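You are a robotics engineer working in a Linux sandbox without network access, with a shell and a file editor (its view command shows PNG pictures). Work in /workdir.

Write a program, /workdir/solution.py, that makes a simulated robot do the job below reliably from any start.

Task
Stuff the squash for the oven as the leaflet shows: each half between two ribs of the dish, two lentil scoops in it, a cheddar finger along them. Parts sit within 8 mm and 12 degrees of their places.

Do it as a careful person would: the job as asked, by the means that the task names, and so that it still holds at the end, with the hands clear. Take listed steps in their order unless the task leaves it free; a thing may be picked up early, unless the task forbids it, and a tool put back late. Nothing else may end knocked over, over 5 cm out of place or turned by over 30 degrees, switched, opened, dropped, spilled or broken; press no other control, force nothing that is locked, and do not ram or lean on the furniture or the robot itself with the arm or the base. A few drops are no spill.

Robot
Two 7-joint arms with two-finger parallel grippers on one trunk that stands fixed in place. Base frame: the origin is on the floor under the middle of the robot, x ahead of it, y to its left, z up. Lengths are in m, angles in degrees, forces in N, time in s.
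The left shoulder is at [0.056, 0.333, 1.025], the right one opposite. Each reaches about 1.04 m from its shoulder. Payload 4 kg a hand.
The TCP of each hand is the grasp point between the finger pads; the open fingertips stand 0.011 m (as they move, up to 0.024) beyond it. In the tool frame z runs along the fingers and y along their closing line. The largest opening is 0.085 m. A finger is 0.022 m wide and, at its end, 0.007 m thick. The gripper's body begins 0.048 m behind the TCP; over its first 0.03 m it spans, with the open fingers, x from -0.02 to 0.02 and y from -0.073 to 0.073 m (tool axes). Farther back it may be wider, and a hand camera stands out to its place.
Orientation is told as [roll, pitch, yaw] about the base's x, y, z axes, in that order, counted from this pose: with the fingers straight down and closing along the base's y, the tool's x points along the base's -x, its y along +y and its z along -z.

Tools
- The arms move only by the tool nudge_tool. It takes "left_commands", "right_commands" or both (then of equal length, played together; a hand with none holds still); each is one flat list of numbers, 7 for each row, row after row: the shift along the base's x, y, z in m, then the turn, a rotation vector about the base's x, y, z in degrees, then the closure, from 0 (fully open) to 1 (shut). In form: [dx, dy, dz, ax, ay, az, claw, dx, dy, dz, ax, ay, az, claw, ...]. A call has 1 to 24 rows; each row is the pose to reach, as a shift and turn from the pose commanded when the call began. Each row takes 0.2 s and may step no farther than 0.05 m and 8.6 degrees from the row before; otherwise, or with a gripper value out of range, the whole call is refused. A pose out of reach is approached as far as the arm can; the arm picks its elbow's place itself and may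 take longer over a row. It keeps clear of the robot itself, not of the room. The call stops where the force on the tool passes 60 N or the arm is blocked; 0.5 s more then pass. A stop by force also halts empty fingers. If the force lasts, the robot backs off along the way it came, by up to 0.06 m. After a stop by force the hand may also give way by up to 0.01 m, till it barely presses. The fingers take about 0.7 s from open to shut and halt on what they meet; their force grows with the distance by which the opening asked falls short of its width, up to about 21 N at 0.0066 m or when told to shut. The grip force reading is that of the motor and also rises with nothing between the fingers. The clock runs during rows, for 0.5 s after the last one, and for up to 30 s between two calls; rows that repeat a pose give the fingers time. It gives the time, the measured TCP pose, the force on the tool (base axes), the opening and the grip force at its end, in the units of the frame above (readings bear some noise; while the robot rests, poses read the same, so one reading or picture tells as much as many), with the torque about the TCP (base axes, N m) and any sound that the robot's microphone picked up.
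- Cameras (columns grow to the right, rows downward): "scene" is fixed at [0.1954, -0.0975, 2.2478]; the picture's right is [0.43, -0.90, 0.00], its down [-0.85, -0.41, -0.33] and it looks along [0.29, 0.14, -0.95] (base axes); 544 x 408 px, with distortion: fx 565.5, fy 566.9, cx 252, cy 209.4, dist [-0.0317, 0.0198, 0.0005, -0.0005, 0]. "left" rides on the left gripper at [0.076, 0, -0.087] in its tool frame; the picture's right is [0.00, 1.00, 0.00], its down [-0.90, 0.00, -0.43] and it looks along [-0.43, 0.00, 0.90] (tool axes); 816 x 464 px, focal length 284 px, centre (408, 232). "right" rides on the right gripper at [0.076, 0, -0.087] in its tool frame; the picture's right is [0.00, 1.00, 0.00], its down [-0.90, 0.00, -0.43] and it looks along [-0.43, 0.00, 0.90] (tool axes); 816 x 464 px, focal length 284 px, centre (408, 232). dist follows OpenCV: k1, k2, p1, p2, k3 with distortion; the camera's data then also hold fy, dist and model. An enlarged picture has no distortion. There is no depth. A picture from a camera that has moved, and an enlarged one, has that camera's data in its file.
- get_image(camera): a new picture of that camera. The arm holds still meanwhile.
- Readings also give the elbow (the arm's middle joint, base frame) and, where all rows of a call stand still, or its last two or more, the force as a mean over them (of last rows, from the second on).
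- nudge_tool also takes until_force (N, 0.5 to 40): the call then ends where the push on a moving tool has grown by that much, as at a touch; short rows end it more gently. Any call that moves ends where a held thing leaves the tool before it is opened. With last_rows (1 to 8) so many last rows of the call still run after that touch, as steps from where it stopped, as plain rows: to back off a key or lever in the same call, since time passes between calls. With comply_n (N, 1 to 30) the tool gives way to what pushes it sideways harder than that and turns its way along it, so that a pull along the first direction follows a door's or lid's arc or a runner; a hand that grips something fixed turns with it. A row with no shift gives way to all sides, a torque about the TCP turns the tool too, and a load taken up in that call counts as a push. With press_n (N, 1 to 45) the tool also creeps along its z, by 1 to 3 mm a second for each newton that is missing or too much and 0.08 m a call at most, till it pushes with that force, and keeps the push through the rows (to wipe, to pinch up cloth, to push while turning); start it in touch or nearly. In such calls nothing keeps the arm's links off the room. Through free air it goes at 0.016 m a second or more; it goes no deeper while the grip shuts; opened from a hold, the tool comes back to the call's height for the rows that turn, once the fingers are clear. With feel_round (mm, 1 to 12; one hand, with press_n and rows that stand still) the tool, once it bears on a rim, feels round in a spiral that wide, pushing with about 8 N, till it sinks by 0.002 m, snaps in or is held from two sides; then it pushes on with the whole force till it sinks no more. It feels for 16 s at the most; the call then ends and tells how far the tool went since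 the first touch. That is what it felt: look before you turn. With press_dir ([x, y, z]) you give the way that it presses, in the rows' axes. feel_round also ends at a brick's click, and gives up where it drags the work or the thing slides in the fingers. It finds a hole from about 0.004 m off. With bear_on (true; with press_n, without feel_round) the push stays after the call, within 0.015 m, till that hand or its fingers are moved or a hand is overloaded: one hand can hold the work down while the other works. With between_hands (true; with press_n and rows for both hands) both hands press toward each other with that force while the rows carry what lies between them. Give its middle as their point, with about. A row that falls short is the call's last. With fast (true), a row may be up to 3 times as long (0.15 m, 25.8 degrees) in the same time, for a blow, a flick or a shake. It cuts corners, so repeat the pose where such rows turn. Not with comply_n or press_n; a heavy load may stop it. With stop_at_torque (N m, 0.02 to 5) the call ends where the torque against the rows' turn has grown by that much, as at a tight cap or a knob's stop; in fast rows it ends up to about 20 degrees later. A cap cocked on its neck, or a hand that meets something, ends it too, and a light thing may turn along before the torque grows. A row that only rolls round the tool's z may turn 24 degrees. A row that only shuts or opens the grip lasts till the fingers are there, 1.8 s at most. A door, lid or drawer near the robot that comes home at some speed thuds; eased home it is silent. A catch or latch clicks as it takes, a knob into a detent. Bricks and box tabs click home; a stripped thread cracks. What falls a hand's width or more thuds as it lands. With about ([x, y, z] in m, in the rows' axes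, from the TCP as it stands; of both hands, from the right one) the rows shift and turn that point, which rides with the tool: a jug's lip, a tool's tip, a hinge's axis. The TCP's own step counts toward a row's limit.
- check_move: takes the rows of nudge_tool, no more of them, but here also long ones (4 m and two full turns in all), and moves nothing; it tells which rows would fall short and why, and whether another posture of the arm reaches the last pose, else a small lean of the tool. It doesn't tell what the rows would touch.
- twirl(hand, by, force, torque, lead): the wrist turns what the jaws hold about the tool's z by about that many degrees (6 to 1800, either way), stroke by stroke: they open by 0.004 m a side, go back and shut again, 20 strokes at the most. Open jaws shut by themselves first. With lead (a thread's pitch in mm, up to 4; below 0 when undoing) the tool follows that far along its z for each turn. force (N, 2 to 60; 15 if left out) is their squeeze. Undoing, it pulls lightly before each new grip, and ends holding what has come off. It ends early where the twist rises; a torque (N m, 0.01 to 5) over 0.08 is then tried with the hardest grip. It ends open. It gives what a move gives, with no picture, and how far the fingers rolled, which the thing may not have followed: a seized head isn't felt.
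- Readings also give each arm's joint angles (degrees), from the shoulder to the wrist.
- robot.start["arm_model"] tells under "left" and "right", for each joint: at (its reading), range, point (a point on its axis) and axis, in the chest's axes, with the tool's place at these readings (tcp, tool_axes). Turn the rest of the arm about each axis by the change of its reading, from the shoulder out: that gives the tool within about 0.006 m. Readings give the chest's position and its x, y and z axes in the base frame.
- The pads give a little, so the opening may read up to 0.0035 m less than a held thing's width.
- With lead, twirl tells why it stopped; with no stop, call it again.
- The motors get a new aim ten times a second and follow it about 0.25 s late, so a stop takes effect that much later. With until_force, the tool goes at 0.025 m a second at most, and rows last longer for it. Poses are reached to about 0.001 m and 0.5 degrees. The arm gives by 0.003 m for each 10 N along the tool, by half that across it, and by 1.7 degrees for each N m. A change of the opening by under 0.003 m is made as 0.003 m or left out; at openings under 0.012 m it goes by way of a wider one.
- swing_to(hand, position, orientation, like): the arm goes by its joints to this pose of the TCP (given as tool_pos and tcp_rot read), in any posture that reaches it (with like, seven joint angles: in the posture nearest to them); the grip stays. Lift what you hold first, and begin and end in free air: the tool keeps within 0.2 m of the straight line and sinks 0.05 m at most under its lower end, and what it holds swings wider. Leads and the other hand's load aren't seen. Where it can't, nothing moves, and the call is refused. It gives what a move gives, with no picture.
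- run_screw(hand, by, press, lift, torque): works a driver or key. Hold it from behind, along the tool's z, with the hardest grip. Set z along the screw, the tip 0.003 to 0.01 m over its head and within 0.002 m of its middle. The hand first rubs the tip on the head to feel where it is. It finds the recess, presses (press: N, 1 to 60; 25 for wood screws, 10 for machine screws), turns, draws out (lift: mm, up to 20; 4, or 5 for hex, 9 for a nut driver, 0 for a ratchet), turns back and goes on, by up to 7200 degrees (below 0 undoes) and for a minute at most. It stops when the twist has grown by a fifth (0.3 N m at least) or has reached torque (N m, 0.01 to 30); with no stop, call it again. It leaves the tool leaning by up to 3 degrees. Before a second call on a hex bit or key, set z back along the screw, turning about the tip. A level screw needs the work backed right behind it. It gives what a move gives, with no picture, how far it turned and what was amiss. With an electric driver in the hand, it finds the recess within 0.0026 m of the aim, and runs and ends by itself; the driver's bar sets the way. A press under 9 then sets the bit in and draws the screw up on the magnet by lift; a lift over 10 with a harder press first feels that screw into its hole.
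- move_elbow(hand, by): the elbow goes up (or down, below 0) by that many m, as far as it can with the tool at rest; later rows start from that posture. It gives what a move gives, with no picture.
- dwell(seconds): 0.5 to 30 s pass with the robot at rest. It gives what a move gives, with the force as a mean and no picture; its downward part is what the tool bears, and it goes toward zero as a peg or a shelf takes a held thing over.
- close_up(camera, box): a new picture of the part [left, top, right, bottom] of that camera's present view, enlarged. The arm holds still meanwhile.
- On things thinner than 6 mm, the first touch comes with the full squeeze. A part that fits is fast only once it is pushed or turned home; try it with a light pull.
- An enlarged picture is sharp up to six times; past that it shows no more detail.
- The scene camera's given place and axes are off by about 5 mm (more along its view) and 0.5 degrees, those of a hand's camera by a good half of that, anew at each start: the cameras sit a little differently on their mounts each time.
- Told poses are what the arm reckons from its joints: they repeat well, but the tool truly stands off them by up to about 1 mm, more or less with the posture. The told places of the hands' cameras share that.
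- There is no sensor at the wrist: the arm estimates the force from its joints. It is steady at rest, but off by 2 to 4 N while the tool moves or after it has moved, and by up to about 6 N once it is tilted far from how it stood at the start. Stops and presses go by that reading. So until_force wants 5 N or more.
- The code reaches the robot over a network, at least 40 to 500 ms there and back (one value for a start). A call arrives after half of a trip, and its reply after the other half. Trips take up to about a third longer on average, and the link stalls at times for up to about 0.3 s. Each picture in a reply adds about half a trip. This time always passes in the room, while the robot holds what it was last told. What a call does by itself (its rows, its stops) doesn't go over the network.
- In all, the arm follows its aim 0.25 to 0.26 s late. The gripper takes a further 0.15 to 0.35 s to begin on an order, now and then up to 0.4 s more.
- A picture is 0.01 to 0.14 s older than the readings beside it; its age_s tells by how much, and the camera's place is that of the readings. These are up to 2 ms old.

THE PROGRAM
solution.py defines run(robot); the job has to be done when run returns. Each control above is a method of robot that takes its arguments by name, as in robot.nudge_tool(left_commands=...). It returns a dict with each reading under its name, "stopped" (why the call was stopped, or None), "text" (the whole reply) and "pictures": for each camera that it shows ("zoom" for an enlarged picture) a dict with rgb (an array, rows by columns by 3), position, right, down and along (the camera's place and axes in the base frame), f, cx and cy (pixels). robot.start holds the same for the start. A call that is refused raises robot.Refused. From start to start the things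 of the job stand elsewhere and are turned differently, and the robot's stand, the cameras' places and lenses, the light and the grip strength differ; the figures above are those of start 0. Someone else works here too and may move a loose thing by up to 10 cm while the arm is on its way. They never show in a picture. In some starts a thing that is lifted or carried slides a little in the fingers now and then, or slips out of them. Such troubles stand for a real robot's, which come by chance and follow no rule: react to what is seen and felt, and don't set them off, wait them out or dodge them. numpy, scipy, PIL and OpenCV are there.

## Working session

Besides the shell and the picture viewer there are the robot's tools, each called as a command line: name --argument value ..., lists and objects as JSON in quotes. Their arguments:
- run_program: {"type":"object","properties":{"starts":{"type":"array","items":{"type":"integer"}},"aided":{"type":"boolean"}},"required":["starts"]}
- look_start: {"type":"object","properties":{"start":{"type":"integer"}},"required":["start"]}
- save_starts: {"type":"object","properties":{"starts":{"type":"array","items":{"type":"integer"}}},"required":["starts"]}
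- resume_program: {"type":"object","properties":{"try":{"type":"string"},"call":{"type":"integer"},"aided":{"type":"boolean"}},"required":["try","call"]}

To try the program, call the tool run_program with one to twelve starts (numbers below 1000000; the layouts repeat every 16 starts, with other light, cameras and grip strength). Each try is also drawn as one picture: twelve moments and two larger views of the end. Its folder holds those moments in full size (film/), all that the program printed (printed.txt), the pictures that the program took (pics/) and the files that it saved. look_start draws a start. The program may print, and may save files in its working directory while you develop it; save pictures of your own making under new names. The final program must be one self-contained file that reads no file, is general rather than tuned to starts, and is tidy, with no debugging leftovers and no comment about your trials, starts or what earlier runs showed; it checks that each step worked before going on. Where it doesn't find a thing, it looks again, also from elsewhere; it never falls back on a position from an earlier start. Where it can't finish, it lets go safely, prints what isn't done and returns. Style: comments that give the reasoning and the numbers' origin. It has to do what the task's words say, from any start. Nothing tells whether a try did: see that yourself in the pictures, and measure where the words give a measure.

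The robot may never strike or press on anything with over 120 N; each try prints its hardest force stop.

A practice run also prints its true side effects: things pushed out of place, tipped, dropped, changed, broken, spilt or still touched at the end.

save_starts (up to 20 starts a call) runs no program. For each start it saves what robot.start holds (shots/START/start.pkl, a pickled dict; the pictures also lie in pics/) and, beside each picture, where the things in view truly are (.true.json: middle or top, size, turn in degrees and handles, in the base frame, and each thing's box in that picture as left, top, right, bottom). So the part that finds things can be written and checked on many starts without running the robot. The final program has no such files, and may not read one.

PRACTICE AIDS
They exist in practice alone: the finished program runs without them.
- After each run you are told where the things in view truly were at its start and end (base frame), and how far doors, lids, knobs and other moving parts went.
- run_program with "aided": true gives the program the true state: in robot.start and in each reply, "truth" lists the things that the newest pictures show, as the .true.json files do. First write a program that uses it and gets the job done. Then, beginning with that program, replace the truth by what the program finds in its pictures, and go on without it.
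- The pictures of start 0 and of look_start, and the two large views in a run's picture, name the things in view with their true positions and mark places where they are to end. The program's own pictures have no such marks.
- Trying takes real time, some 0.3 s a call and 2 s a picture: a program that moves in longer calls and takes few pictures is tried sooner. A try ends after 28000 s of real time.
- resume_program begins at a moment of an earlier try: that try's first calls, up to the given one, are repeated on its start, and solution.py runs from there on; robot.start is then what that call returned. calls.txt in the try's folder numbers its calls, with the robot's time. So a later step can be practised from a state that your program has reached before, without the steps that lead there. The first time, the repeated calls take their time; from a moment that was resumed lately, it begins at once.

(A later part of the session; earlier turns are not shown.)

```bash
cd /workdir && diff dev/main.py solution.py && echo same; wc -l dev/main.py; ls dev; cat dev/main.py | sed -n 1,420p
```

```text
same
1053 dev/main.py
cheese.py
data.py
doubt.py
drop.py
e1.py
e2.py
e3.py
e4.py
e5.py
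ev.py
ex.py
fake.py
gf.py
ghost.py
glare.py
hop.py
jl.py
lg.sh
light.py
log.py
main.py
main_v1.py
main_v2.py
main_v2b.py
main_v3a.py
main_v3b.py
main_v3c.py
main_v4a.py
main_v4b.py
main_v4c.py
main_v5a.py
main_v5b.py
main_v5c.py
mc.py
mot.py
moved.py
per.py
per_old.py
pl.py
px.py
px2.py
replay.py
rp.py
scatter.py
seq.py
show.py
slips.py
srch.py
stress.py
surveys.py
t1.py
t2.py
t3.py
t4.py
tiltstat.py
unaided.py
util.py
verdict.py
wall_exp.py
wall_only.py
wedge.py
"""Stuff three squash halves in the leaflet's order: the halves go between the ribs of the
dish, then two lentil scoops into each, then a cheddar finger along each pair.

Everything is found with the hand cameras. A colour map per kind of thing gives rough places,
and the outline of a small 3-D model is then drawn onto the picture's edges. Each part is looked
at before it is gripped, while it is held over its place, and after it is let go. Whenever a
look disagrees with the plan, the whole board is surveyed anew and the work goes on from what
is really there. A part that lies askew is first laid on the free board, right way up.

Lengths are in m and angles in degrees, in the base frame unless told otherwise.
"""
from dataclasses import dataclass, replace
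from functools import lru_cache, partial
from itertools import combinations, product

import cv2
import numpy as np
from scipy.spatial.transform import Rotation as Rot

UP = np.array([0.0, 0.0, 1.0])


def turn(degrees, axis='z'):
    return Rot.from_euler(axis, degrees, degrees=True)


def fold(degrees):
    """The angle within +-90: every thing here looks the same after half a turn."""
    return (degrees + 90) % 180 - 90


def ramp(value, low, high):
    """A soft threshold that goes from 0 at low to 1 at high."""
    return np.clip((value - low) / (high - low), 0, 1)


# ------------------------------------------------------------------------------- the things

def oval(a, b, z, power=2.0):
    """A level ring with half axes a and b; a power over 2 makes its ends blunter."""
    t = np.linspace(0, 2 * np.pi, 48, endpoint=False)
    r = (abs(np.cos(t)) ** power + abs(np.sin(t)) ** power) ** (-1 / power)
    return np.c_[a * r * np.cos(t), b * r * np.sin(t), np.full(len(t), z)]


def oblong(a, b, z, corner):
    """A level ring with half sides a and b and rounded corners."""
    t = np.radians([90 * quarter + d for quarter in range(4) for d in (1, 23, 45, 67, 89)])
    c, s = np.cos(t), np.sin(t)
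    return np.c_[np.sign(c) * (a - corner) + corner * c, np.sign(s) * (b - corner) + corner * s,
                 np.full(len(t), z)]


@dataclass(eq=False)
class Hold:
    """A way to take a thing between the pads. Heights count from its underside."""
    width: float            # between the pads
    waist: float            # the height at which they bear on it
    low: float              # the height down to which the fingers reach
    leans: tuple            # leans of the fingers from the vertical, the best first
    spare: float = 0.014    # how much wider they open for it, where there is room
    side: float = 0.0       # for a hold by a wall: how far that is from the thing's middle line


@dataclass(eq=False)
class Kind:
    """A kind of thing. Heights count from its underside."""
    name: str
    bodies: list            # convex bodies, each a list of rings with the widest one first
    height: float = 0.0
    footprint: tuple = ()   # half length, half width, corner radius
    hollow: tuple = ()      # the same for the room inside it, and the height of its floor
    count: int = 0          # how many the leaflet calls for
    seat: float = 0.0       # its underside above the board, once it is in its place
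    holds: tuple = ()       # how it can be gripped
    rolls: tuple = ()       # how it may lie after a fall: turns about its x

    def __post_init__(self):
        self.ring = self.bodies[0][0] - self.height / 2 * UP
        self.clouds = [np.concatenate(rings) - self.height / 2 * UP for rings in self.bodies]


# The sizes are measured in the hand cameras' pictures, the widths with the gripper. In its
# place each thing has its x pointing away from the robot.
DISH = Kind('dish', [[oblong(0.0845, 0.1355, 0.026, 0.017)]], 0.026,
            footprint=(0.085, 0.137, 0.018), hollow=(0.077, 0.129, 0.010, 0.005))
# A half is gripped at its rim, with the fingers ending above the 6 mm ribs. A lean of 30 makes
# the hand's camera look straight down and keeps the wrist within reach at the far slot. With
# room on one side only, it hangs by that wall: its weight needs 0.012 of it between the pads.
HALF = Kind('squash half',
            [[oval(a, b, z, 2.7) for a, b, z in ((0.0615, 0.027, 0.031), (0.0615, 0.0272, 0.022),
                                                 (0.053, 0.019, 0.010), (0.042, 0.011, 0))]], 0.031,
            footprint=(0.0625, 0.028, 0.026), hollow=(0.038, 0.018, 0.017, 0.014), count=3, seat=0.005,
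            holds=(Hold(0.056, 0.0255, 0.012, (30, 38, 20)),
                   *(Hold(0.0088, 0.0255, 0.0185, (10, 20, 30), 0.024, side) for side in (0.023, -0.023))),
            rolls=(0, 25, -25, 55, -55))
# A scoop is a dome on a flat base.
SCOOP = Kind('lentil scoop',
             [[oval(r, r, z) for r, z in ((0.0162, 0.013), (0.0132, 0), (0.0152, 0.003), (0.016, 0.007),
                                          (0.0157, 0.018), (0.0144, 0.022), (0.0115, 0.0253), (0.008, 0.027))]],
             0.027, footprint=(0.016, 0.016, 0.016), count=6, seat=0.017,
             holds=(Hold(0.0307, 0.0135, 0.004, (30, 38, 20)),), rolls=(45, 90, 135))
# The cheddar is so flat that only steep fingers get a good part of their pads onto it.
CHEDDAR = Kind('cheddar finger', [[oblong(0.0348, 0.0138, z, 0.001) for z in (0.010, 0)]], 0.010,
               footprint=(0.035, 0.014, 0.001), count=3, seat=0.044,
               holds=(Hold(0.0283, 0.005, 0.0012, (10, 18, 26, 34)),), rolls=(0, 45, -45, 90))
# The two pads of the open gripper in the tool frame, by which a hand's camera is calibrated.
PADS = Kind('pads', [[oblong(0.011, 0.0188, side * y, 0.003)[:, [0, 2, 1]] + [0, 0, 0.011 - 0.0188]
                      for y in (0.0425, 0.0445)] for side in (1, -1)])

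PARTS = (HALF, SCOOP, CHEDDAR)    # in the leaflet's order
SLOTS = (-0.0825, 0.0, 0.0825)    # the middles between the pairs of ribs, along the dish
SCOOP_SPOTS = (-0.018, 0.017)     # along a half, as the leaflet shows them: 3 mm apart in its hollow
ASKEW = 9                         # a tilt or turn from here on is put right; the task allows 12


@dataclass(eq=False)
class Thing:
    """A thing, or a place for one. pos is its middle."""
    kind: Kind
    pos: np.ndarray
    rot: Rot
    seen: float = 0.0       # the share of its outline that was in view
    match: float = 0.0      # the share of that which lay on an edge of the right colour
    snug: float = 0.0       # a finer measure of the same, to choose between two poses
    slant: float = np.inf   # of the steepest view of it (see View.slant)

    @property
    def yaw(self):
        x = self.rot.apply([1, 0, 0])
        return fold(np.degrees(np.arctan2(x[1], x[0])))

    @property
    def tilt(self):
        return np.degrees(np.arccos(np.clip(self.rot.apply(UP)[2], -1, 1)))

    @property
    def points(self):
        return self.at(self.kind.clouds[0])

    @property
    def top(self):
        return self.points[:, 2].max()

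    @property
    def bottom(self):
        return self.pos[2] - self.kind.height / 2 if self.kind is DISH else self.points[:, 2].min()

    def at(self, points):
        return self.pos + self.rot.apply(points)

    def local(self, points):
        return turn(-self.yaw).apply(points - self.pos)

    def off(self, other):
        return np.linalg.norm((self.pos - other.pos)[:2])

    def outside(self, points, shape=None):
        """How far the points lie outside its footprint, seen from above."""
        a, b, corner = shape or self.kind.footprint
        q = abs(self.local(points)[..., :2]) - [a - corner, b - corner]
        return np.linalg.norm(np.maximum(q, 0), axis=-1) + np.minimum(q.max(-1), 0) - corner

    def surface(self, points, margin):
        """The height of its surface under each point, were it wider by margin all round."""
        height = np.where(self.outside(points) < margin, self.top, 0)
        if self.kind.hollow and self.tilt < ASKEW:
            *shape, floor = self.kind.hollow
            height[self.outside(points, shape) < -margin] = self.bottom + floor
        return height


# ------------------------------------------------------------------------------ the gripper

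FULL_OPENING = 0.085
CAMERA = np.array([0.076, 0, -0.087])                # its told place in the tool frame
DOWN = Rot.from_matrix(np.diag([-1.0, 1.0, -1.0]))   # the tool's axes at roll = pitch = yaw = 0


def attitude(heading, lean):
    """The fingers point down and, by lean, toward the heading; the camera is on that side."""
    return turn(heading + 180) * turn(lean, 'y') * DOWN


def finger_tip(gap):
    """How far the tips stand beyond the TCP: they swing on links, from the told 0.011 to 0.024."""
    return 0.011 + np.sqrt(0.0575 ** 2 - (0.037 - (FULL_OPENING - gap) / 2) ** 2) - 0.044


def grip_point(waist, level, heading, lean, gap):
    """The TCP that puts the lowest corner of the leaning pads at this level, and the waist
    of a thing in the middle of the wedge that opens above that corner."""
    side = -1 if lean < 0 else 1
    corner = attitude(heading, lean).apply([-0.011 * side, 0, finger_tip(gap)])
    ahead = min((max(waist[2] - level, 0) + 0.005) / np.tan(np.radians(45 + abs(lean))), 0.01)
    return np.r_[waist[:2], level] - turn(heading).apply([side * ahead, 0, 0]) - corner


def gripper_blocks(gap):
    """Convex blocks round the pads, links and palm, from the told sizes and the camera's view."""
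    g, t = gap / 2, finger_tip(gap)
    pad = [(0.011, g, t), (0.011, g + 0.007, t), (0.011, g, t - 0.038), (0.011, g + 0.013, t - 0.038),
           (0.008, g + 0.011, t - 0.008)]
    link = [(0.019, g + 0.001, t - 0.046), (0.012, g + 0.02, t - 0.036), (0.018, g + 0.04, t - 0.066),
            (0.02, 0.07, -0.085), (0.02, 0.008, -0.085)]
    palm = [(0.022, 0, -0.054), (0.022, 0.035, -0.054), (0.038, 0, -0.08), (0.038, 0.045, -0.08)]
    return [np.array([(sx * x, sy * y, z) for x, y, z in block for sx in (1, -1)])
            for block in (pad, link, palm) for sy in (1, -1)]


@lru_cache
def gripper_points(*gaps):
    """Points on the fingers at these openings, and round the camera, to check clearances with."""
    fingers = [a + share * (b - a) for gap in gaps for block in gripper_blocks(gap)[:4]
               for a, b in combinations(block, 2) for share in (0, 0.25, 0.5, 0.75, 1)]
    return np.unique(np.round(fingers + [CAMERA + [0.02, y, 0] for y in (-0.03, 0.03)], 5), axis=0)


# ----------------------------------------------------------------------------------- seeing

def white_of(rgb):
    """The colour of the white tablecloth: of the bright, greyish pixels it is the bluest."""
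    px = cv2.GaussianBlur(rgb.astype(np.float32), (0, 0), 1.5).reshape(-1, 3)
    high, low = px.max(1), px.min(1)
    px = px[(high < 245) & (high > 100) & (low > 0.7 * high)]
    if len(px) < 500:
        return np.full(3, 190.0)
    blue = px[:, 2] / px[:, 1]
    cloth = px[(blue >= np.percentile(blue, 70)) & (px[:, 1] >= np.percentile(px[:, 1], 30))]
    return np.median(cloth / cloth[:, 1:2], 0) * np.percentile(px[:, 1], 75)


class View:
    """A picture with its camera, and for each kind a map of how well the colour suits it."""

    def __init__(self, picture, origin, white, blocks=()):
        self.origin = origin
        self.axes = np.array([picture['right'], picture['down'], picture['along']], float)
        self.f = picture['f']
        self.centre = np.array([picture['cx'], picture['cy']]) - 0.5
        self.rgb = cv2.GaussianBlur(picture['rgb'].astype(np.float32), (0, 0), 0.9) / np.float32(white)
        # With the cloth as white, the parts differ in hue (0 red, 1 yellow) and in richness:
        # lentils are red-brown and richer than the walnut, squash is rich yellow, cheddar pale
        # yellow, and the dish is a slightly green grey. The limits lie between their colours.
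        r, g, b = np.moveaxis(self.rgb, -1, 0)
        chroma = r - b
        hue = (g - b + 0.03) / np.maximum(chroma, 0.02)
        rich = chroma + chroma / np.maximum(r, 0.02)
        coloured, yellow = ramp(chroma, 0.10, 0.20), ramp(hue, 0.52, 0.60)
        matt = rich + 0.25 * ramp(g, 0.85, 1.1)   # sheen and clipping make the brightest yellow too pale
        pale = ramp(matt, 0.42, 0.52) * ramp(matt, 1.2, 1.0)
        cheese = ramp(chroma, 0.09, 0.16) * ramp(hue + 0.3 * rich, 0.89, 0.99) * pale
        greenish = ramp(1 - (r + b) / (2 * g + 0.001), -0.025, 0.02)
        self.maps = {
            HALF: coloured * yellow * ramp(hue, 0.95, 0.87) * ramp(rich, 0.85, 1.1),
            SCOOP: coloured * (1 - yellow) * ramp(hue, 0.22, 0.30) * ramp(rich - 3 * hue, -0.8, -0.55),
            # The blurred edge of a half is pale yellow too, but thin.
            CHEDDAR: cv2.morphologyEx(cheese, cv2.MORPH_OPEN, np.ones((3, 3), np.uint8)),
            DISH: greenish * ramp(g, 0.3, 0.45) * ramp(chroma, 0.3, 0.2),
            PADS: ramp(chroma, 0.2, 0.12) * ramp(g, 0.42, 0.28),
        }
        self.clear = np.ones(r.shape, np.float32)   # 0 where the gripper hides the room
        for block in blocks:
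            cv2.fillConvexPoly(self.clear, cv2.convexHull(self.project(block).astype(np.int32)), 0)

    def slant(self, thing):
        """The tangent of the ray's angle from the vertical: the sideways error per error in height."""
        ray = thing.pos - self.origin
        return np.linalg.norm(ray[:2]) / max(-ray[2], 0.001)

    def depth(self, points):
        return np.maximum((points - self.origin) @ self.axes[2], 0.005)

    def project(self, points):
        return self.centre + self.f * ((points - self.origin) @ self.axes[:2].T) / self.depth(points)[..., None]

    def plan(self, image, middle, extent, cell):
        """The image redrawn as a ground plan at the height of middle, with the x and y of its cells."""
        xs, ys = (m + np.arange(-e, e, cell) for m, e in zip(middle, extent))
        grid = np.stack(np.meshgrid(xs, ys, [middle[2]], indexing='ij'), -1)[:, :, 0]
        return sample(image, self.project(grid)), xs, ys

    def smooth(self, scoop):
        """Whether a scoop shows its base. Glinting lentils make the blue of its dome vary by 0.2
        or so at their own scale (1 to 3 mm), the bare base by a third of that."""
        patch = self.plan(self.rgb[..., 2], scoop.pos + 0.012 * UP, (0.012, 0.012), 0.0005)[0]
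        grain = abs(patch - cv2.GaussianBlur(patch, (0, 0), 2.5))[6:-6, 6:-6]
        return np.percentile(grain, 80) < 0.115 * patch.mean()


def sample(image, uv):
    uv = uv.astype(np.float32)
    return cv2.remap(image, uv[..., 0], uv[..., 1], cv2.INTER_LINEAR)


def outline(view, points, count=90):
    """Evenly spread spots on a convex body's outline, with their outward normals in the picture."""
    uv = view.project(points)
    loop = cv2.convexHull(uv.astype(np.float32), returnPoints=False).ravel()
    loop = np.r_[loop, loop[0]]
    steps = np.diff(uv[loop], axis=0)
    lengths = np.linalg.norm(steps, axis=1) + 1e-9
    way = np.r_[0, np.cumsum(lengths)]
    marks = (np.arange(count) + 0.5) * way[-1] / count
    side = np.searchsorted(way, marks) - 1
    share = ((marks - way[side]) / lengths[side])[:, None]
    spots = points[loop[side]] * (1 - share) + points[loop[side + 1]] * share
    return spots, steps[side][:, ::-1] * [1, -1] / lengths[side, None]


def edges(view, kind, points, reach):
    """Seek the true edge across the outline, within reach: where the kind's colour ends and the
    picture changes most sharply. Gives for each spot its place, the direction that moves it
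    outward, how far out the edge lies, how sure that is, whether it is in view, and a pixel's size.
    """
    spots, normals = outline(view, points)
    pixel = view.depth(spots) / view.f
    span = np.clip(reach / pixel.mean(), 2, 40)
    offsets = np.arange(-int(2 * span) - 6, int(2 * span) + 7) * 0.5   # half pixels, 3 px to spare
    middle = len(offsets) // 2
    uv = view.project(spots)[:, None] + offsets[:, None] * normals[:, None]
    own, rgb, clear = sample(view.maps[kind], uv), sample(view.rgb, uv), sample(view.clear, uv)
    step = (own[:, :-12] + own[:, 2:-10] - own[:, 10:-2] - own[:, 12:]) / 2 * clear[:, :-12] * clear[:, 12:]
    sharp = np.linalg.norm(rgb[:, 5:-7] - rgb[:, 7:-5], axis=2)
    offsets = offsets[6:-6]
    score = np.maximum(step, 0) * sharp * np.exp(-0.5 * (offsets / span) ** 2)
    best = score.argmax(1)
    near = (abs(offsets - offsets[best, None]) < 1.1) * score ** 2
    miss = (near @ offsets) / (near.sum(1) + 1e-12) * pixel
    weight = ramp(step[np.arange(len(best)), best], 0.15, 0.6)
    ray = (uv[:, middle] - view.centre) / view.f
    push = np.c_[normals, -(normals * ray).sum(1)] @ view.axes
    return spots, push, miss, weight, clear[:, middle - 6:middle + 7].min(1) > 0.5, pixel


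def fit(start, views, height=0.0003, tilt=0.1, spin=30, reach=0.008):
    """Move a thing until its outline lies on the edges in these views, by robust least squares.
    height, tilt and spin tell how far it may well be from the start; by default it lies level.
    """
    thing = replace(start)
    stiffness = 1 / np.r_[0.03, 0.03, height, np.radians([tilt, tilt, spin])] ** 2
    for reach in np.geomspace(reach, 0.002, 6):
        found = [edges(view, thing.kind, thing.at(cloud), reach) for view in views for cloud in thing.kind.clouds]
        spots, push, miss, weight, visible, pixel = (np.concatenate(part) for part in zip(*found))
        rows = np.c_[push, np.cross(spots - thing.pos, push)]
        moved = np.r_[thing.pos - start.pos, (thing.rot * start.rot.inv()).as_rotvec()]
        change = np.zeros(6)
        for _ in range(3):
            w = weight / (1 + ((miss - rows @ change) / (0.35 * reach)) ** 2) / (2 * pixel) ** 2
            change = np.linalg.solve((rows.T * w) @ rows + np.diag(stiffness), (rows.T * w) @ miss - stiffness * moved)
        thing.pos, thing.rot = thing.pos + change[:3], Rot.from_rotvec(change[3:]) * thing.rot
    miss, weight = abs(miss - rows @ change), weight * visible / max(visible.sum(), 1)
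    thing.seen = visible.mean()
    thing.match = weight @ (miss < 0.001 + 0.7 * pixel)   # the models are good to about 1 mm
    thing.snug = weight @ np.exp(-0.5 * (miss / 0.0008) ** 2)
    thing.slant = min(view.slant(thing) for view in views)
    return thing


def fit_freely(start, views):
    """The fit for a thing that may lie at any height and tilt."""
    return fit(fit(start, views, height=0.02, tilt=20, reach=0.015), views, height=0.02, tilt=20)


def candidates(view, kind, middle, extent, yaws, cell=0.002):
    """Rough places for a level thing at the height of middle: where a ground plan has the kind's
    colour in a band just inside its widest ring, but not in a band just outside."""
    plan, xs, ys = view.plan(view.maps[kind] * view.clear, middle + kind.ring[0, 2] * UP, extent, cell)
    radius = int(np.linalg.norm(kind.ring[:, :2], axis=1).max() / cell) + 6
    disc = cv2.getStructuringElement(cv2.MORPH_ELLIPSE, (9, 9))
    scores = []
    for yaw in yaws:
        body = np.zeros((2 * radius + 1,) * 2, np.uint8)
        corners = turn(yaw).apply(kind.ring)[:, 1::-1] / cell + radius
        cv2.fillConvexPoly(body, np.round(corners * 16).astype(np.int32), 1, shift=4)
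        inner, outer = body - cv2.erode(body, disc), cv2.dilate(body, disc) - body
        template = np.float32(inner / inner.sum() - outer / outer.sum())
        scores.append(cv2.filter2D(plan, -1, template, borderType=cv2.BORDER_CONSTANT))
    best, which = np.max(scores, 0), np.argmax(scores, 0)
    found = []
    while best.max() > 0.35 and len(found) < 12:   # a third of the band lets half-hidden things pass
        i, j = np.unravel_index(best.argmax(), best.shape)
        found.append(Thing(kind, np.array([xs[i], ys[j], middle[2]]), turn(yaws[which[i, j]])))
        cv2.circle(best, (int(j), int(i)), int(1.5 * min(kind.footprint[:2]) / cell), 0, -1)
    return found


def distinct(things):
    """The things without those that repeat an earlier one."""
    kept = []
    for thing in things:
        if not any(other.kind is thing.kind and other.outside(thing.pos) < 0.004 for other in kept):
            kept.append(thing)
    return kept


class Scene:
    """What is known of the board and the things on it."""

    def __init__(self):
        self.level, self.levels = 0.76, []   # the board's top: a table's usual height until it is measured
        self.dish = None
        self.area = None                     # the dish as first seen: it marks the middle of the board
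        self.things = []
        self.passed = []                     # parts that a look from all round found well placed

    def locate_dish(self, view):
        found = [fit(self.dish, [view], height=0.01)] if self.dish else []
        if not found or found[0].match < 0.75:
            # Sought over all of the table that the arms reach.
            middle = np.array([0.66, view.origin[1], self.level + DISH.height / 2])
            guesses = candidates(view, DISH, middle, [0.26, 0.5], np.arange(-90, 90, 4))
            found += [fit(guess, [view], height=0.01, reach=0.012) for guess in guesses[:3]]
        found = [dish for dish in found
                 if dish.match > 0.55 and dish.seen > 0.3 and abs(dish.bottom - self.level) < 0.03]
        if not found:
            return False
        dish = max(found, key=lambda dish: dish.match * dish.seen)
        if self.dish is None:
            self.area, self.level = dish, dish.bottom
```

```bash
cd /workdir && sed -n 420,760p dev/main.py
```

```text
            self.area, self.level = dish, dish.bottom
        dish.pos[2] = self.level + DISH.height / 2
        # What is in it goes along, whether it was moved or the other camera sees it some mm elsewhere.
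        for thing in filter(self.in_dish, {*self.things, *self.passed}):
            swing = turn(fold(dish.yaw - self.dish.yaw))
            spot = dish.pos + swing.apply(thing.pos - self.dish.pos)
            thing.pos, thing.rot = np.r_[spot[:2], thing.pos[2]], swing * thing.rot
        self.dish = dish
        return True

    def in_dish(self, thing):
        return self.dish.outside(thing.pos) < 0

    def of(self, kind):
        return [thing for thing in self.things if thing.kind is kind]

    def covered(self, thing):
        return thing.kind is SCOOP and any(
            cheddar.outside(thing.pos) < 0.008 and cheddar.top > thing.top for cheddar in self.of(CHEDDAR))

    def resting(self, kind, spot, yaw, inside):
        """A thing that lies level at this spot, on the board or on its seat in the dish."""
        return Thing(kind, np.r_[spot[:2], self.level + inside * kind.seat + kind.height / 2], turn(yaw))

    def fit_level(self, guess, views):
        return fit(self.resting(guess.kind, guess.pos, guess.yaw, self.in_dish(guess)), views)

    def possible(self, thing):
        """Nothing floats: it touches the board or, by the dish, lies at most on a stuffed half (a
        fitted height may be 0.015 off). And nothing props up a scoop that is down in a half: it
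        stands, or lies on its side (a fitted tilt may be 25 off). Other tilts only fit its shadow."""
        if thing.kind is SCOOP and abs(thing.tilt - 90) > 25 and self.in_dish(thing) and any(
                half.outside(thing.pos, HALF.hollow[:3]) < 0 and thing.pos[2] < half.top for half in self.of(HALF)):
            return False
        return -0.015 < thing.bottom - self.level < 0.015 + 0.054 * (self.dish.outside(thing.pos) < 0.02)

    def refine(self, guess, view):
        """The pose from one view. A free fit suits anything a little better, so it pays 0.2."""
        level = self.fit_level(guess, [view])
        if level.match > (0.55 if guess.kind is SCOOP else 0.8):   # shadow hides a scoop's edge in a half
            return level
        free = fit_freely(guess, [view])
        free.match -= 0.2
        return free if free.match > level.match and self.possible(free) else level

    def examine(self, guess, views):
        """The pose from several views, tried from each way that the thing may have fallen."""
        kind = guess.kind
        views = sorted(views, key=lambda view: view.slant(guess))[:4]
        views = views[:1] + [view for view in views[1:] if view.slant(guess) < 0.8]
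        best = self.fit_level(guess, views)
        if best.match < 0.92:
            yaws = range(0, 360, 45) if kind is SCOOP else [guess.yaw]
            starts = [replace(guess, rot=turn(yaw) * turn(roll, 'x')) for yaw in yaws for roll in kind.rolls]
            free = max((fit_freely(start, views) for start in starts), key=lambda thing: thing.snug)
            if free.snug > 1.2 * best.snug and self.possible(free):   # freedom alone gains up to a tenth
                best = free
        # A scoop that stands on an end has much the same outline either way up.
        if kind is SCOOP and abs(best.tilt - 90) > 55 and (best.tilt > 90) != views[0].smooth(best):
            best.rot = best.rot * turn(180, 'x')
        return best

    def guesses(self, kind, view):
        """Candidates on the 0.24 x 0.8 board and 0.1 round it, and in the dish."""
        yaws = [0] if kind is SCOOP else np.arange(-90, 90, 10)
        for inside, spot, extent in ((False, self.area.pos - [0.025, 0, 0], [0.195, 0.52]),
                                     (True, self.dish.pos, [0.18, 0.18])):
            for guess in candidates(view, kind, self.resting(kind, spot, 0, inside).pos, extent, yaws):
                if self.in_dish(guess) == inside and view.slant(guess) < 1:
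                    yield guess

    def update(self, view):
        """Take in a view. It overrules what is known of a thing only where it shows it about as steeply."""
        found = [self.refine(guess, view) for kind in PARTS for guess in self.guesses(kind, view)]
        # Out of the dish, nothing hides an outline, and the cloth and the leaflet bear look-alikes.
        found = [thing for thing in found if thing.seen > 0.45 and thing.match > (0.55 if self.in_dish(thing) else 0.7)]
        kept = []
        for thing in self.things:
            if self.covered(thing) or view.slant(thing) > np.clip(thing.slant, 0.35, 0.6):
                kept.append(thing)
                continue
            again = self.refine(thing, view)
            if again.seen < 0.45:
                kept.append(thing)
            elif again.match > 0.4:
                found.append(again)
        self.things = distinct(kept + sorted(found, key=lambda thing: -thing.match))

    def search(self, kind, views):
        """Try harder for a missing part: it may lie on its edge or lean on something."""
        for view in views:
            for guess in self.guesses(kind, view):
                if len(self.of(kind)) < kind.count and all(t.outside(guess.pos) > 0.004 for t in self.of(kind)):
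                    thing = self.examine(guess, views)
                    if thing.match > 0.55 and thing.seen > 0.45:
                        self.things = distinct(self.things + [thing])

    def places(self, kind):
        """Where this kind belongs. The filling goes by the halves as they really lie."""
        seats = [self.resting(HALF, self.dish.at([0, y, 0]), self.dish.yaw, True) for y in SLOTS]
        if kind is HALF:
            return seats
        halves = [self.occupant(seat) or seat for seat in seats]
        return [self.resting(kind, half.at([x, 0, 0]), half.yaw, True)
                for half in halves for x in (SCOOP_SPOTS if kind is SCOOP else (0,))]

    def trusted(self, thing):
        """Whether it was found well placed by a better look than a survey has of it: one from all
        round, or one before it was covered. A later look's error of 0.003 must not undo that."""
        return self.covered(thing) or any(old.kind is thing.kind and old.off(thing) < 0.003 for old in self.passed)

    def occupant(self, place):
        """The part that sits well in this place: the task's 8 mm less the error of a look."""
        limit = 0.007 if place.kind is SCOOP else 0.006
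        for thing in self.of(place.kind):
            aligned = thing.tilt < ASKEW and (thing.kind is SCOOP or abs(fold(thing.yaw - place.yaw)) < ASKEW)
            if aligned and thing.off(place) < limit or self.trusted(thing) and thing.off(place) < limit + 0.003:
                return thing
        return None

    def placed(self, kind):
        return [self.occupant(place) for place in self.places(kind)]

    def open_places(self, kind):
        return [place for place in self.places(kind) if self.occupant(place) is None]

    def stage(self):
        """The first kind in the leaflet's order that isn't all in place."""
        return next((kind for kind in PARTS if self.open_places(kind)), None)

    def lift(self, points, obstacles, margin):
        """By how much the points must rise to pass 0.001 over the obstacles, and over the leaflet,
        whose foot stands 0.12 behind the dish's middle and which leans back by over 30 degrees."""
        leaflet = self.level + (self.area.local(points)[:, 0] - 0.115) / 0.6
        surface = np.max([leaflet] + [obstacle.surface(points, margin) for obstacle in obstacles], 0)
        return max(0, (surface + 0.001 - points[:, 2]).max())


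# ----------------------------------------------------------------------------------- moving

class Hand:
    """One arm with its gripper and camera. Moves tell whether they arrived."""

    def __init__(self, robot, side):
        self.robot, self.side, self.reply = robot, side, robot.start
        self.sign = 1 if side == 'left' else -1
        self.opening, self.resting = FULL_OPENING, False
        self.mount, self.white = CAMERA, None

    def reading(self, name):
        return self.reply[f'{self.side}_{name}']

    @property
    def pos(self):
        return np.array(self.reading('tool_pos'), float)

    @property
    def rot(self):
        return Rot.from_euler('xyz', self.reading('tcp_rot'), degrees=True) * DOWN

    def play(self, poses, **options):
        for first in range(0, len(poses), 24):
            part = poses[first:first + 24]
            here, back = self.pos, self.rot.inv()
            rows = [float(value) for pos, rot in part for value in
                    (*(pos - here), *(rot * back).as_rotvec(degrees=True), 1 - self.opening / FULL_OPENING)]
            try:
                self.reply = self.robot.nudge_tool(**{f'{self.side}_commands': rows}, **options)
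            except self.robot.Refused as refusal:
                print(f'The {self.side} arm refused a move: {refusal}')
                return False
            pos, rot = part[-1]
            if (self.reply['stopped'] or np.linalg.norm(pos - self.pos) > 0.005
                    or np.degrees((rot * self.rot.inv()).magnitude()) > 3):
                return False
        return True

    def move(self, *waypoints, step=0.035, **options):
        """Straight lines in rows well within the allowed 0.05 and 8.6 degrees, and one to settle."""
        self.resting = False
        poses = [(self.pos, self.rot)]
        for pos, rot in waypoints:
            start, start_rot = poses[-1]
            shift, swing = np.asarray(pos) - start, (rot * start_rot.inv()).as_rotvec()
            count = int(np.ceil(max(np.linalg.norm(shift) / step, np.degrees(np.linalg.norm(swing)) / 5.5)))
            poses += [(start + shift * i / count, Rot.from_rotvec(swing * i / count) * start_rot)
                      for i in range(1, count + 1)]
        return self.play(poses[1:] + poses[-1:], **options)

    def rise(self, height, step=0.02):
        return self.pos[2] > height - 0.002 or self.move((np.r_[self.pos[:2], height], self.rot), step=step)

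    def travel(self, pos, rot, height, opening=None):
        """Up to the height, across and down. The fingers change only once they are clear."""
        if not self.rise(height):
            return False
        self.opening = opening or self.opening
        return self.move((np.r_[pos[:2], max(pos[2], height)], rot), (pos, rot))

    def lower(self, pos, rot):
        """Straight down, ending at a touch (8 N, twice the reading's error). Gives the way left."""
        if np.linalg.norm((pos - self.pos)[:2]) > 0.002:
            self.move((np.r_[pos[:2], max(pos[2], self.pos[2])], rot), step=0.01)
        self.move((pos, rot), step=0.005, until_force=8)
        return np.linalg.norm(pos - self.pos)

    def grip(self, opening):
        self.opening = min(opening, FULL_OPENING)
        return self.play([(self.pos, self.rot)] * 3)

    def holds(self):
        return self.reading('finger_force') > 0.8 and self.reading('finger_gap') > self.opening + 0.0004

    def take_hold(self, width):
        """Grip gently: 0.0066 under the width gives 21 N, so 0.0027 gives about 8. With less
        than 0.002 the gripper doesn't hold steady, so then it opens and tries narrower."""
        wide, ask = self.opening, width - 0.0027
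        for _ in range(4):
            self.grip(ask)
            gap = self.reading('finger_gap')
            if self.holds() and ask + 0.0017 < gap < width + 0.002:
                return True
            self.grip(wide)
            if gap > width:   # something else is between the fingers as well
                return False
            ask = gap - 0.0025
        return False

    def reaches(self, pos, rot):
        """By the arm model the wrist is 0.3095 behind the TCP, on 0.734 of arm from the shoulder."""
        return np.linalg.norm(pos - rot.apply([0, 0, 0.3095]) - [0.06, self.sign * 0.333, 1.025]) < 0.72

    def flip(self):
        """Half a turn, toward the middle of the last joint's range. The camera is then on the
        far side, where leaning the fingers outward makes it look straight down."""
        axis = self.robot.start['arm_model'][self.side]['axis'][6]
        quarter = turn(-90 * np.copysign(1, self.reading('joint angles')[6] * axis[2]))
        self.move((self.pos, quarter * self.rot), (self.pos, quarter * quarter * self.rot))

    def rest(self):
        """Out to its own side, clear of the other arm, and unwound if its joints have drifted."""
        if self.resting:
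            return
        pos, rot = np.array([0.5, self.sign * 0.55, 1.05]), attitude(0, 10)
        if not self.travel(pos, rot, 0.95, FULL_OPENING) or max(np.abs(self.reading('joint angles')[:5:2])) > 90:
            try:
                self.reply = self.robot.swing_to(
                    hand=self.side, position=pos.tolist(), like=[0, 30, 0, 90, 0, 50, 0],
                    orientation=(rot * DOWN.inv()).as_euler('xyz', degrees=True).tolist())
            except self.robot.Refused as refusal:
                print(f'The {self.side} arm refused to unwind: {refusal}')
        self.resting = True

    def picture(self):
        return self.robot.get_image(camera=self.side)['pictures'][self.side]

    def view(self, picture, masked=True):
        gap = min(self.reading('finger_gap'), FULL_OPENING)
        blocks = [self.pos + self.rot.apply(block) for block in gripper_blocks(gap)]
        return View(picture, self.pos + self.rot.apply(self.mount), self.white, blocks if masked else ())

    def look(self):
        return self.view(self.picture())

    def calibrate(self):
        """The camera sits some mm off its told place; where it sees the open pads tells by how much."""
        picture = self.picture()
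        self.white = white_of(picture['rgb'])
        view, pos, rot = self.view(picture, masked=False), self.pos, self.rot
        guesses = [Thing(PADS, pos + rot.apply([x, 0, z]), rot) for x in (-0.004, 0.004) for z in (-0.008, 0, 0.008)]
        pads = max((fit(guess, [view], height=0.03, spin=0.1) for guess in guesses), key=lambda thing: thing.match)
        pads = fit(pads, [view], height=0.03, spin=0.1, reach=0.002)
        error = rot.inv().apply(pads.pos - pos)
        if pads.match < 0.55 or np.linalg.norm(error) > 0.02:
            return False
        self.mount = self.mount - error
        return True


# --------------------------------------------------------------------------------- the work

LEANS = (-10, 0, 10, 20, 30, 38, 55)   # all at which palm and camera stay clear of the board
LET_GO = 0.009                         # how much wider the fingers open; more would hit a neighbour
ROUNDS = 30                            # surveys at most; four are needed when nothing goes amiss


@dataclass
class Grasp:
    hand: Hand
    hold: Hold
    heading: float
    lean: float
    end_lean: float       # the lean that brings the thing nearest to upright
    offset: np.ndarray    # the thing's middle in the tool frame
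    width: float
    opening: float
    direct: bool          # whether the part can go straight to its place in this grasp

    def pose(self, pos, heading=None):
        rot = attitude(self.heading if heading is None else heading, self.lean)
        return pos - rot.apply(self.offset), rot


class Cook:
    def __init__(self, robot):
        self.left, self.right = Hand(robot, 'left'), Hand(robot, 'right')
        self.hand = self.left
        self.scene = Scene()
        self.missed = []   # things with the grasp that failed on them, to try another next time

    @property
    def safe_height(self):
        """For the TCP: the fingertips then clear a stuffed half, 0.054 high, by 0.02."""
        return self.scene.level + 0.10

    def use(self, hand):
        """Only one arm is over the board at a time."""
        (self.right if hand is self.left else self.left).rest()
        self.hand = hand
        return hand

    def prepare(self):
        for hand in (self.right, self.left):
            hand.flip()
        for hand in (self.right, self.left):
            self.use(hand)
            # From here the camera sees the cloth and the dish, and the pads against the floor.
            for x, y in ((0.44, 0.0), (0.41, -0.06), (0.48, 0.05)):
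                hand.travel(np.array([x, hand.sign * y, 1.05]), attitude(0, 30), self.safe_height)
                if hand.calibrate():
                    break

    def look_down(self, hand, spot, height):
        """A view from right above the spot; at this lean the camera is 0.045 ahead of the TCP."""
        pos = np.r_[spot[0] - 0.06, spot[1], self.scene.level + height]
        self.use(hand).travel(pos, attitude(0, 18), self.safe_height, FULL_OPENING)
        return hand.look()

    def dish_views(self):
        """Ever farther views in which to seek the dish."""
        yield self.look_down(self.hand, self.scene.dish.pos, 0.16) if self.scene.dish else self.hand.look()
```

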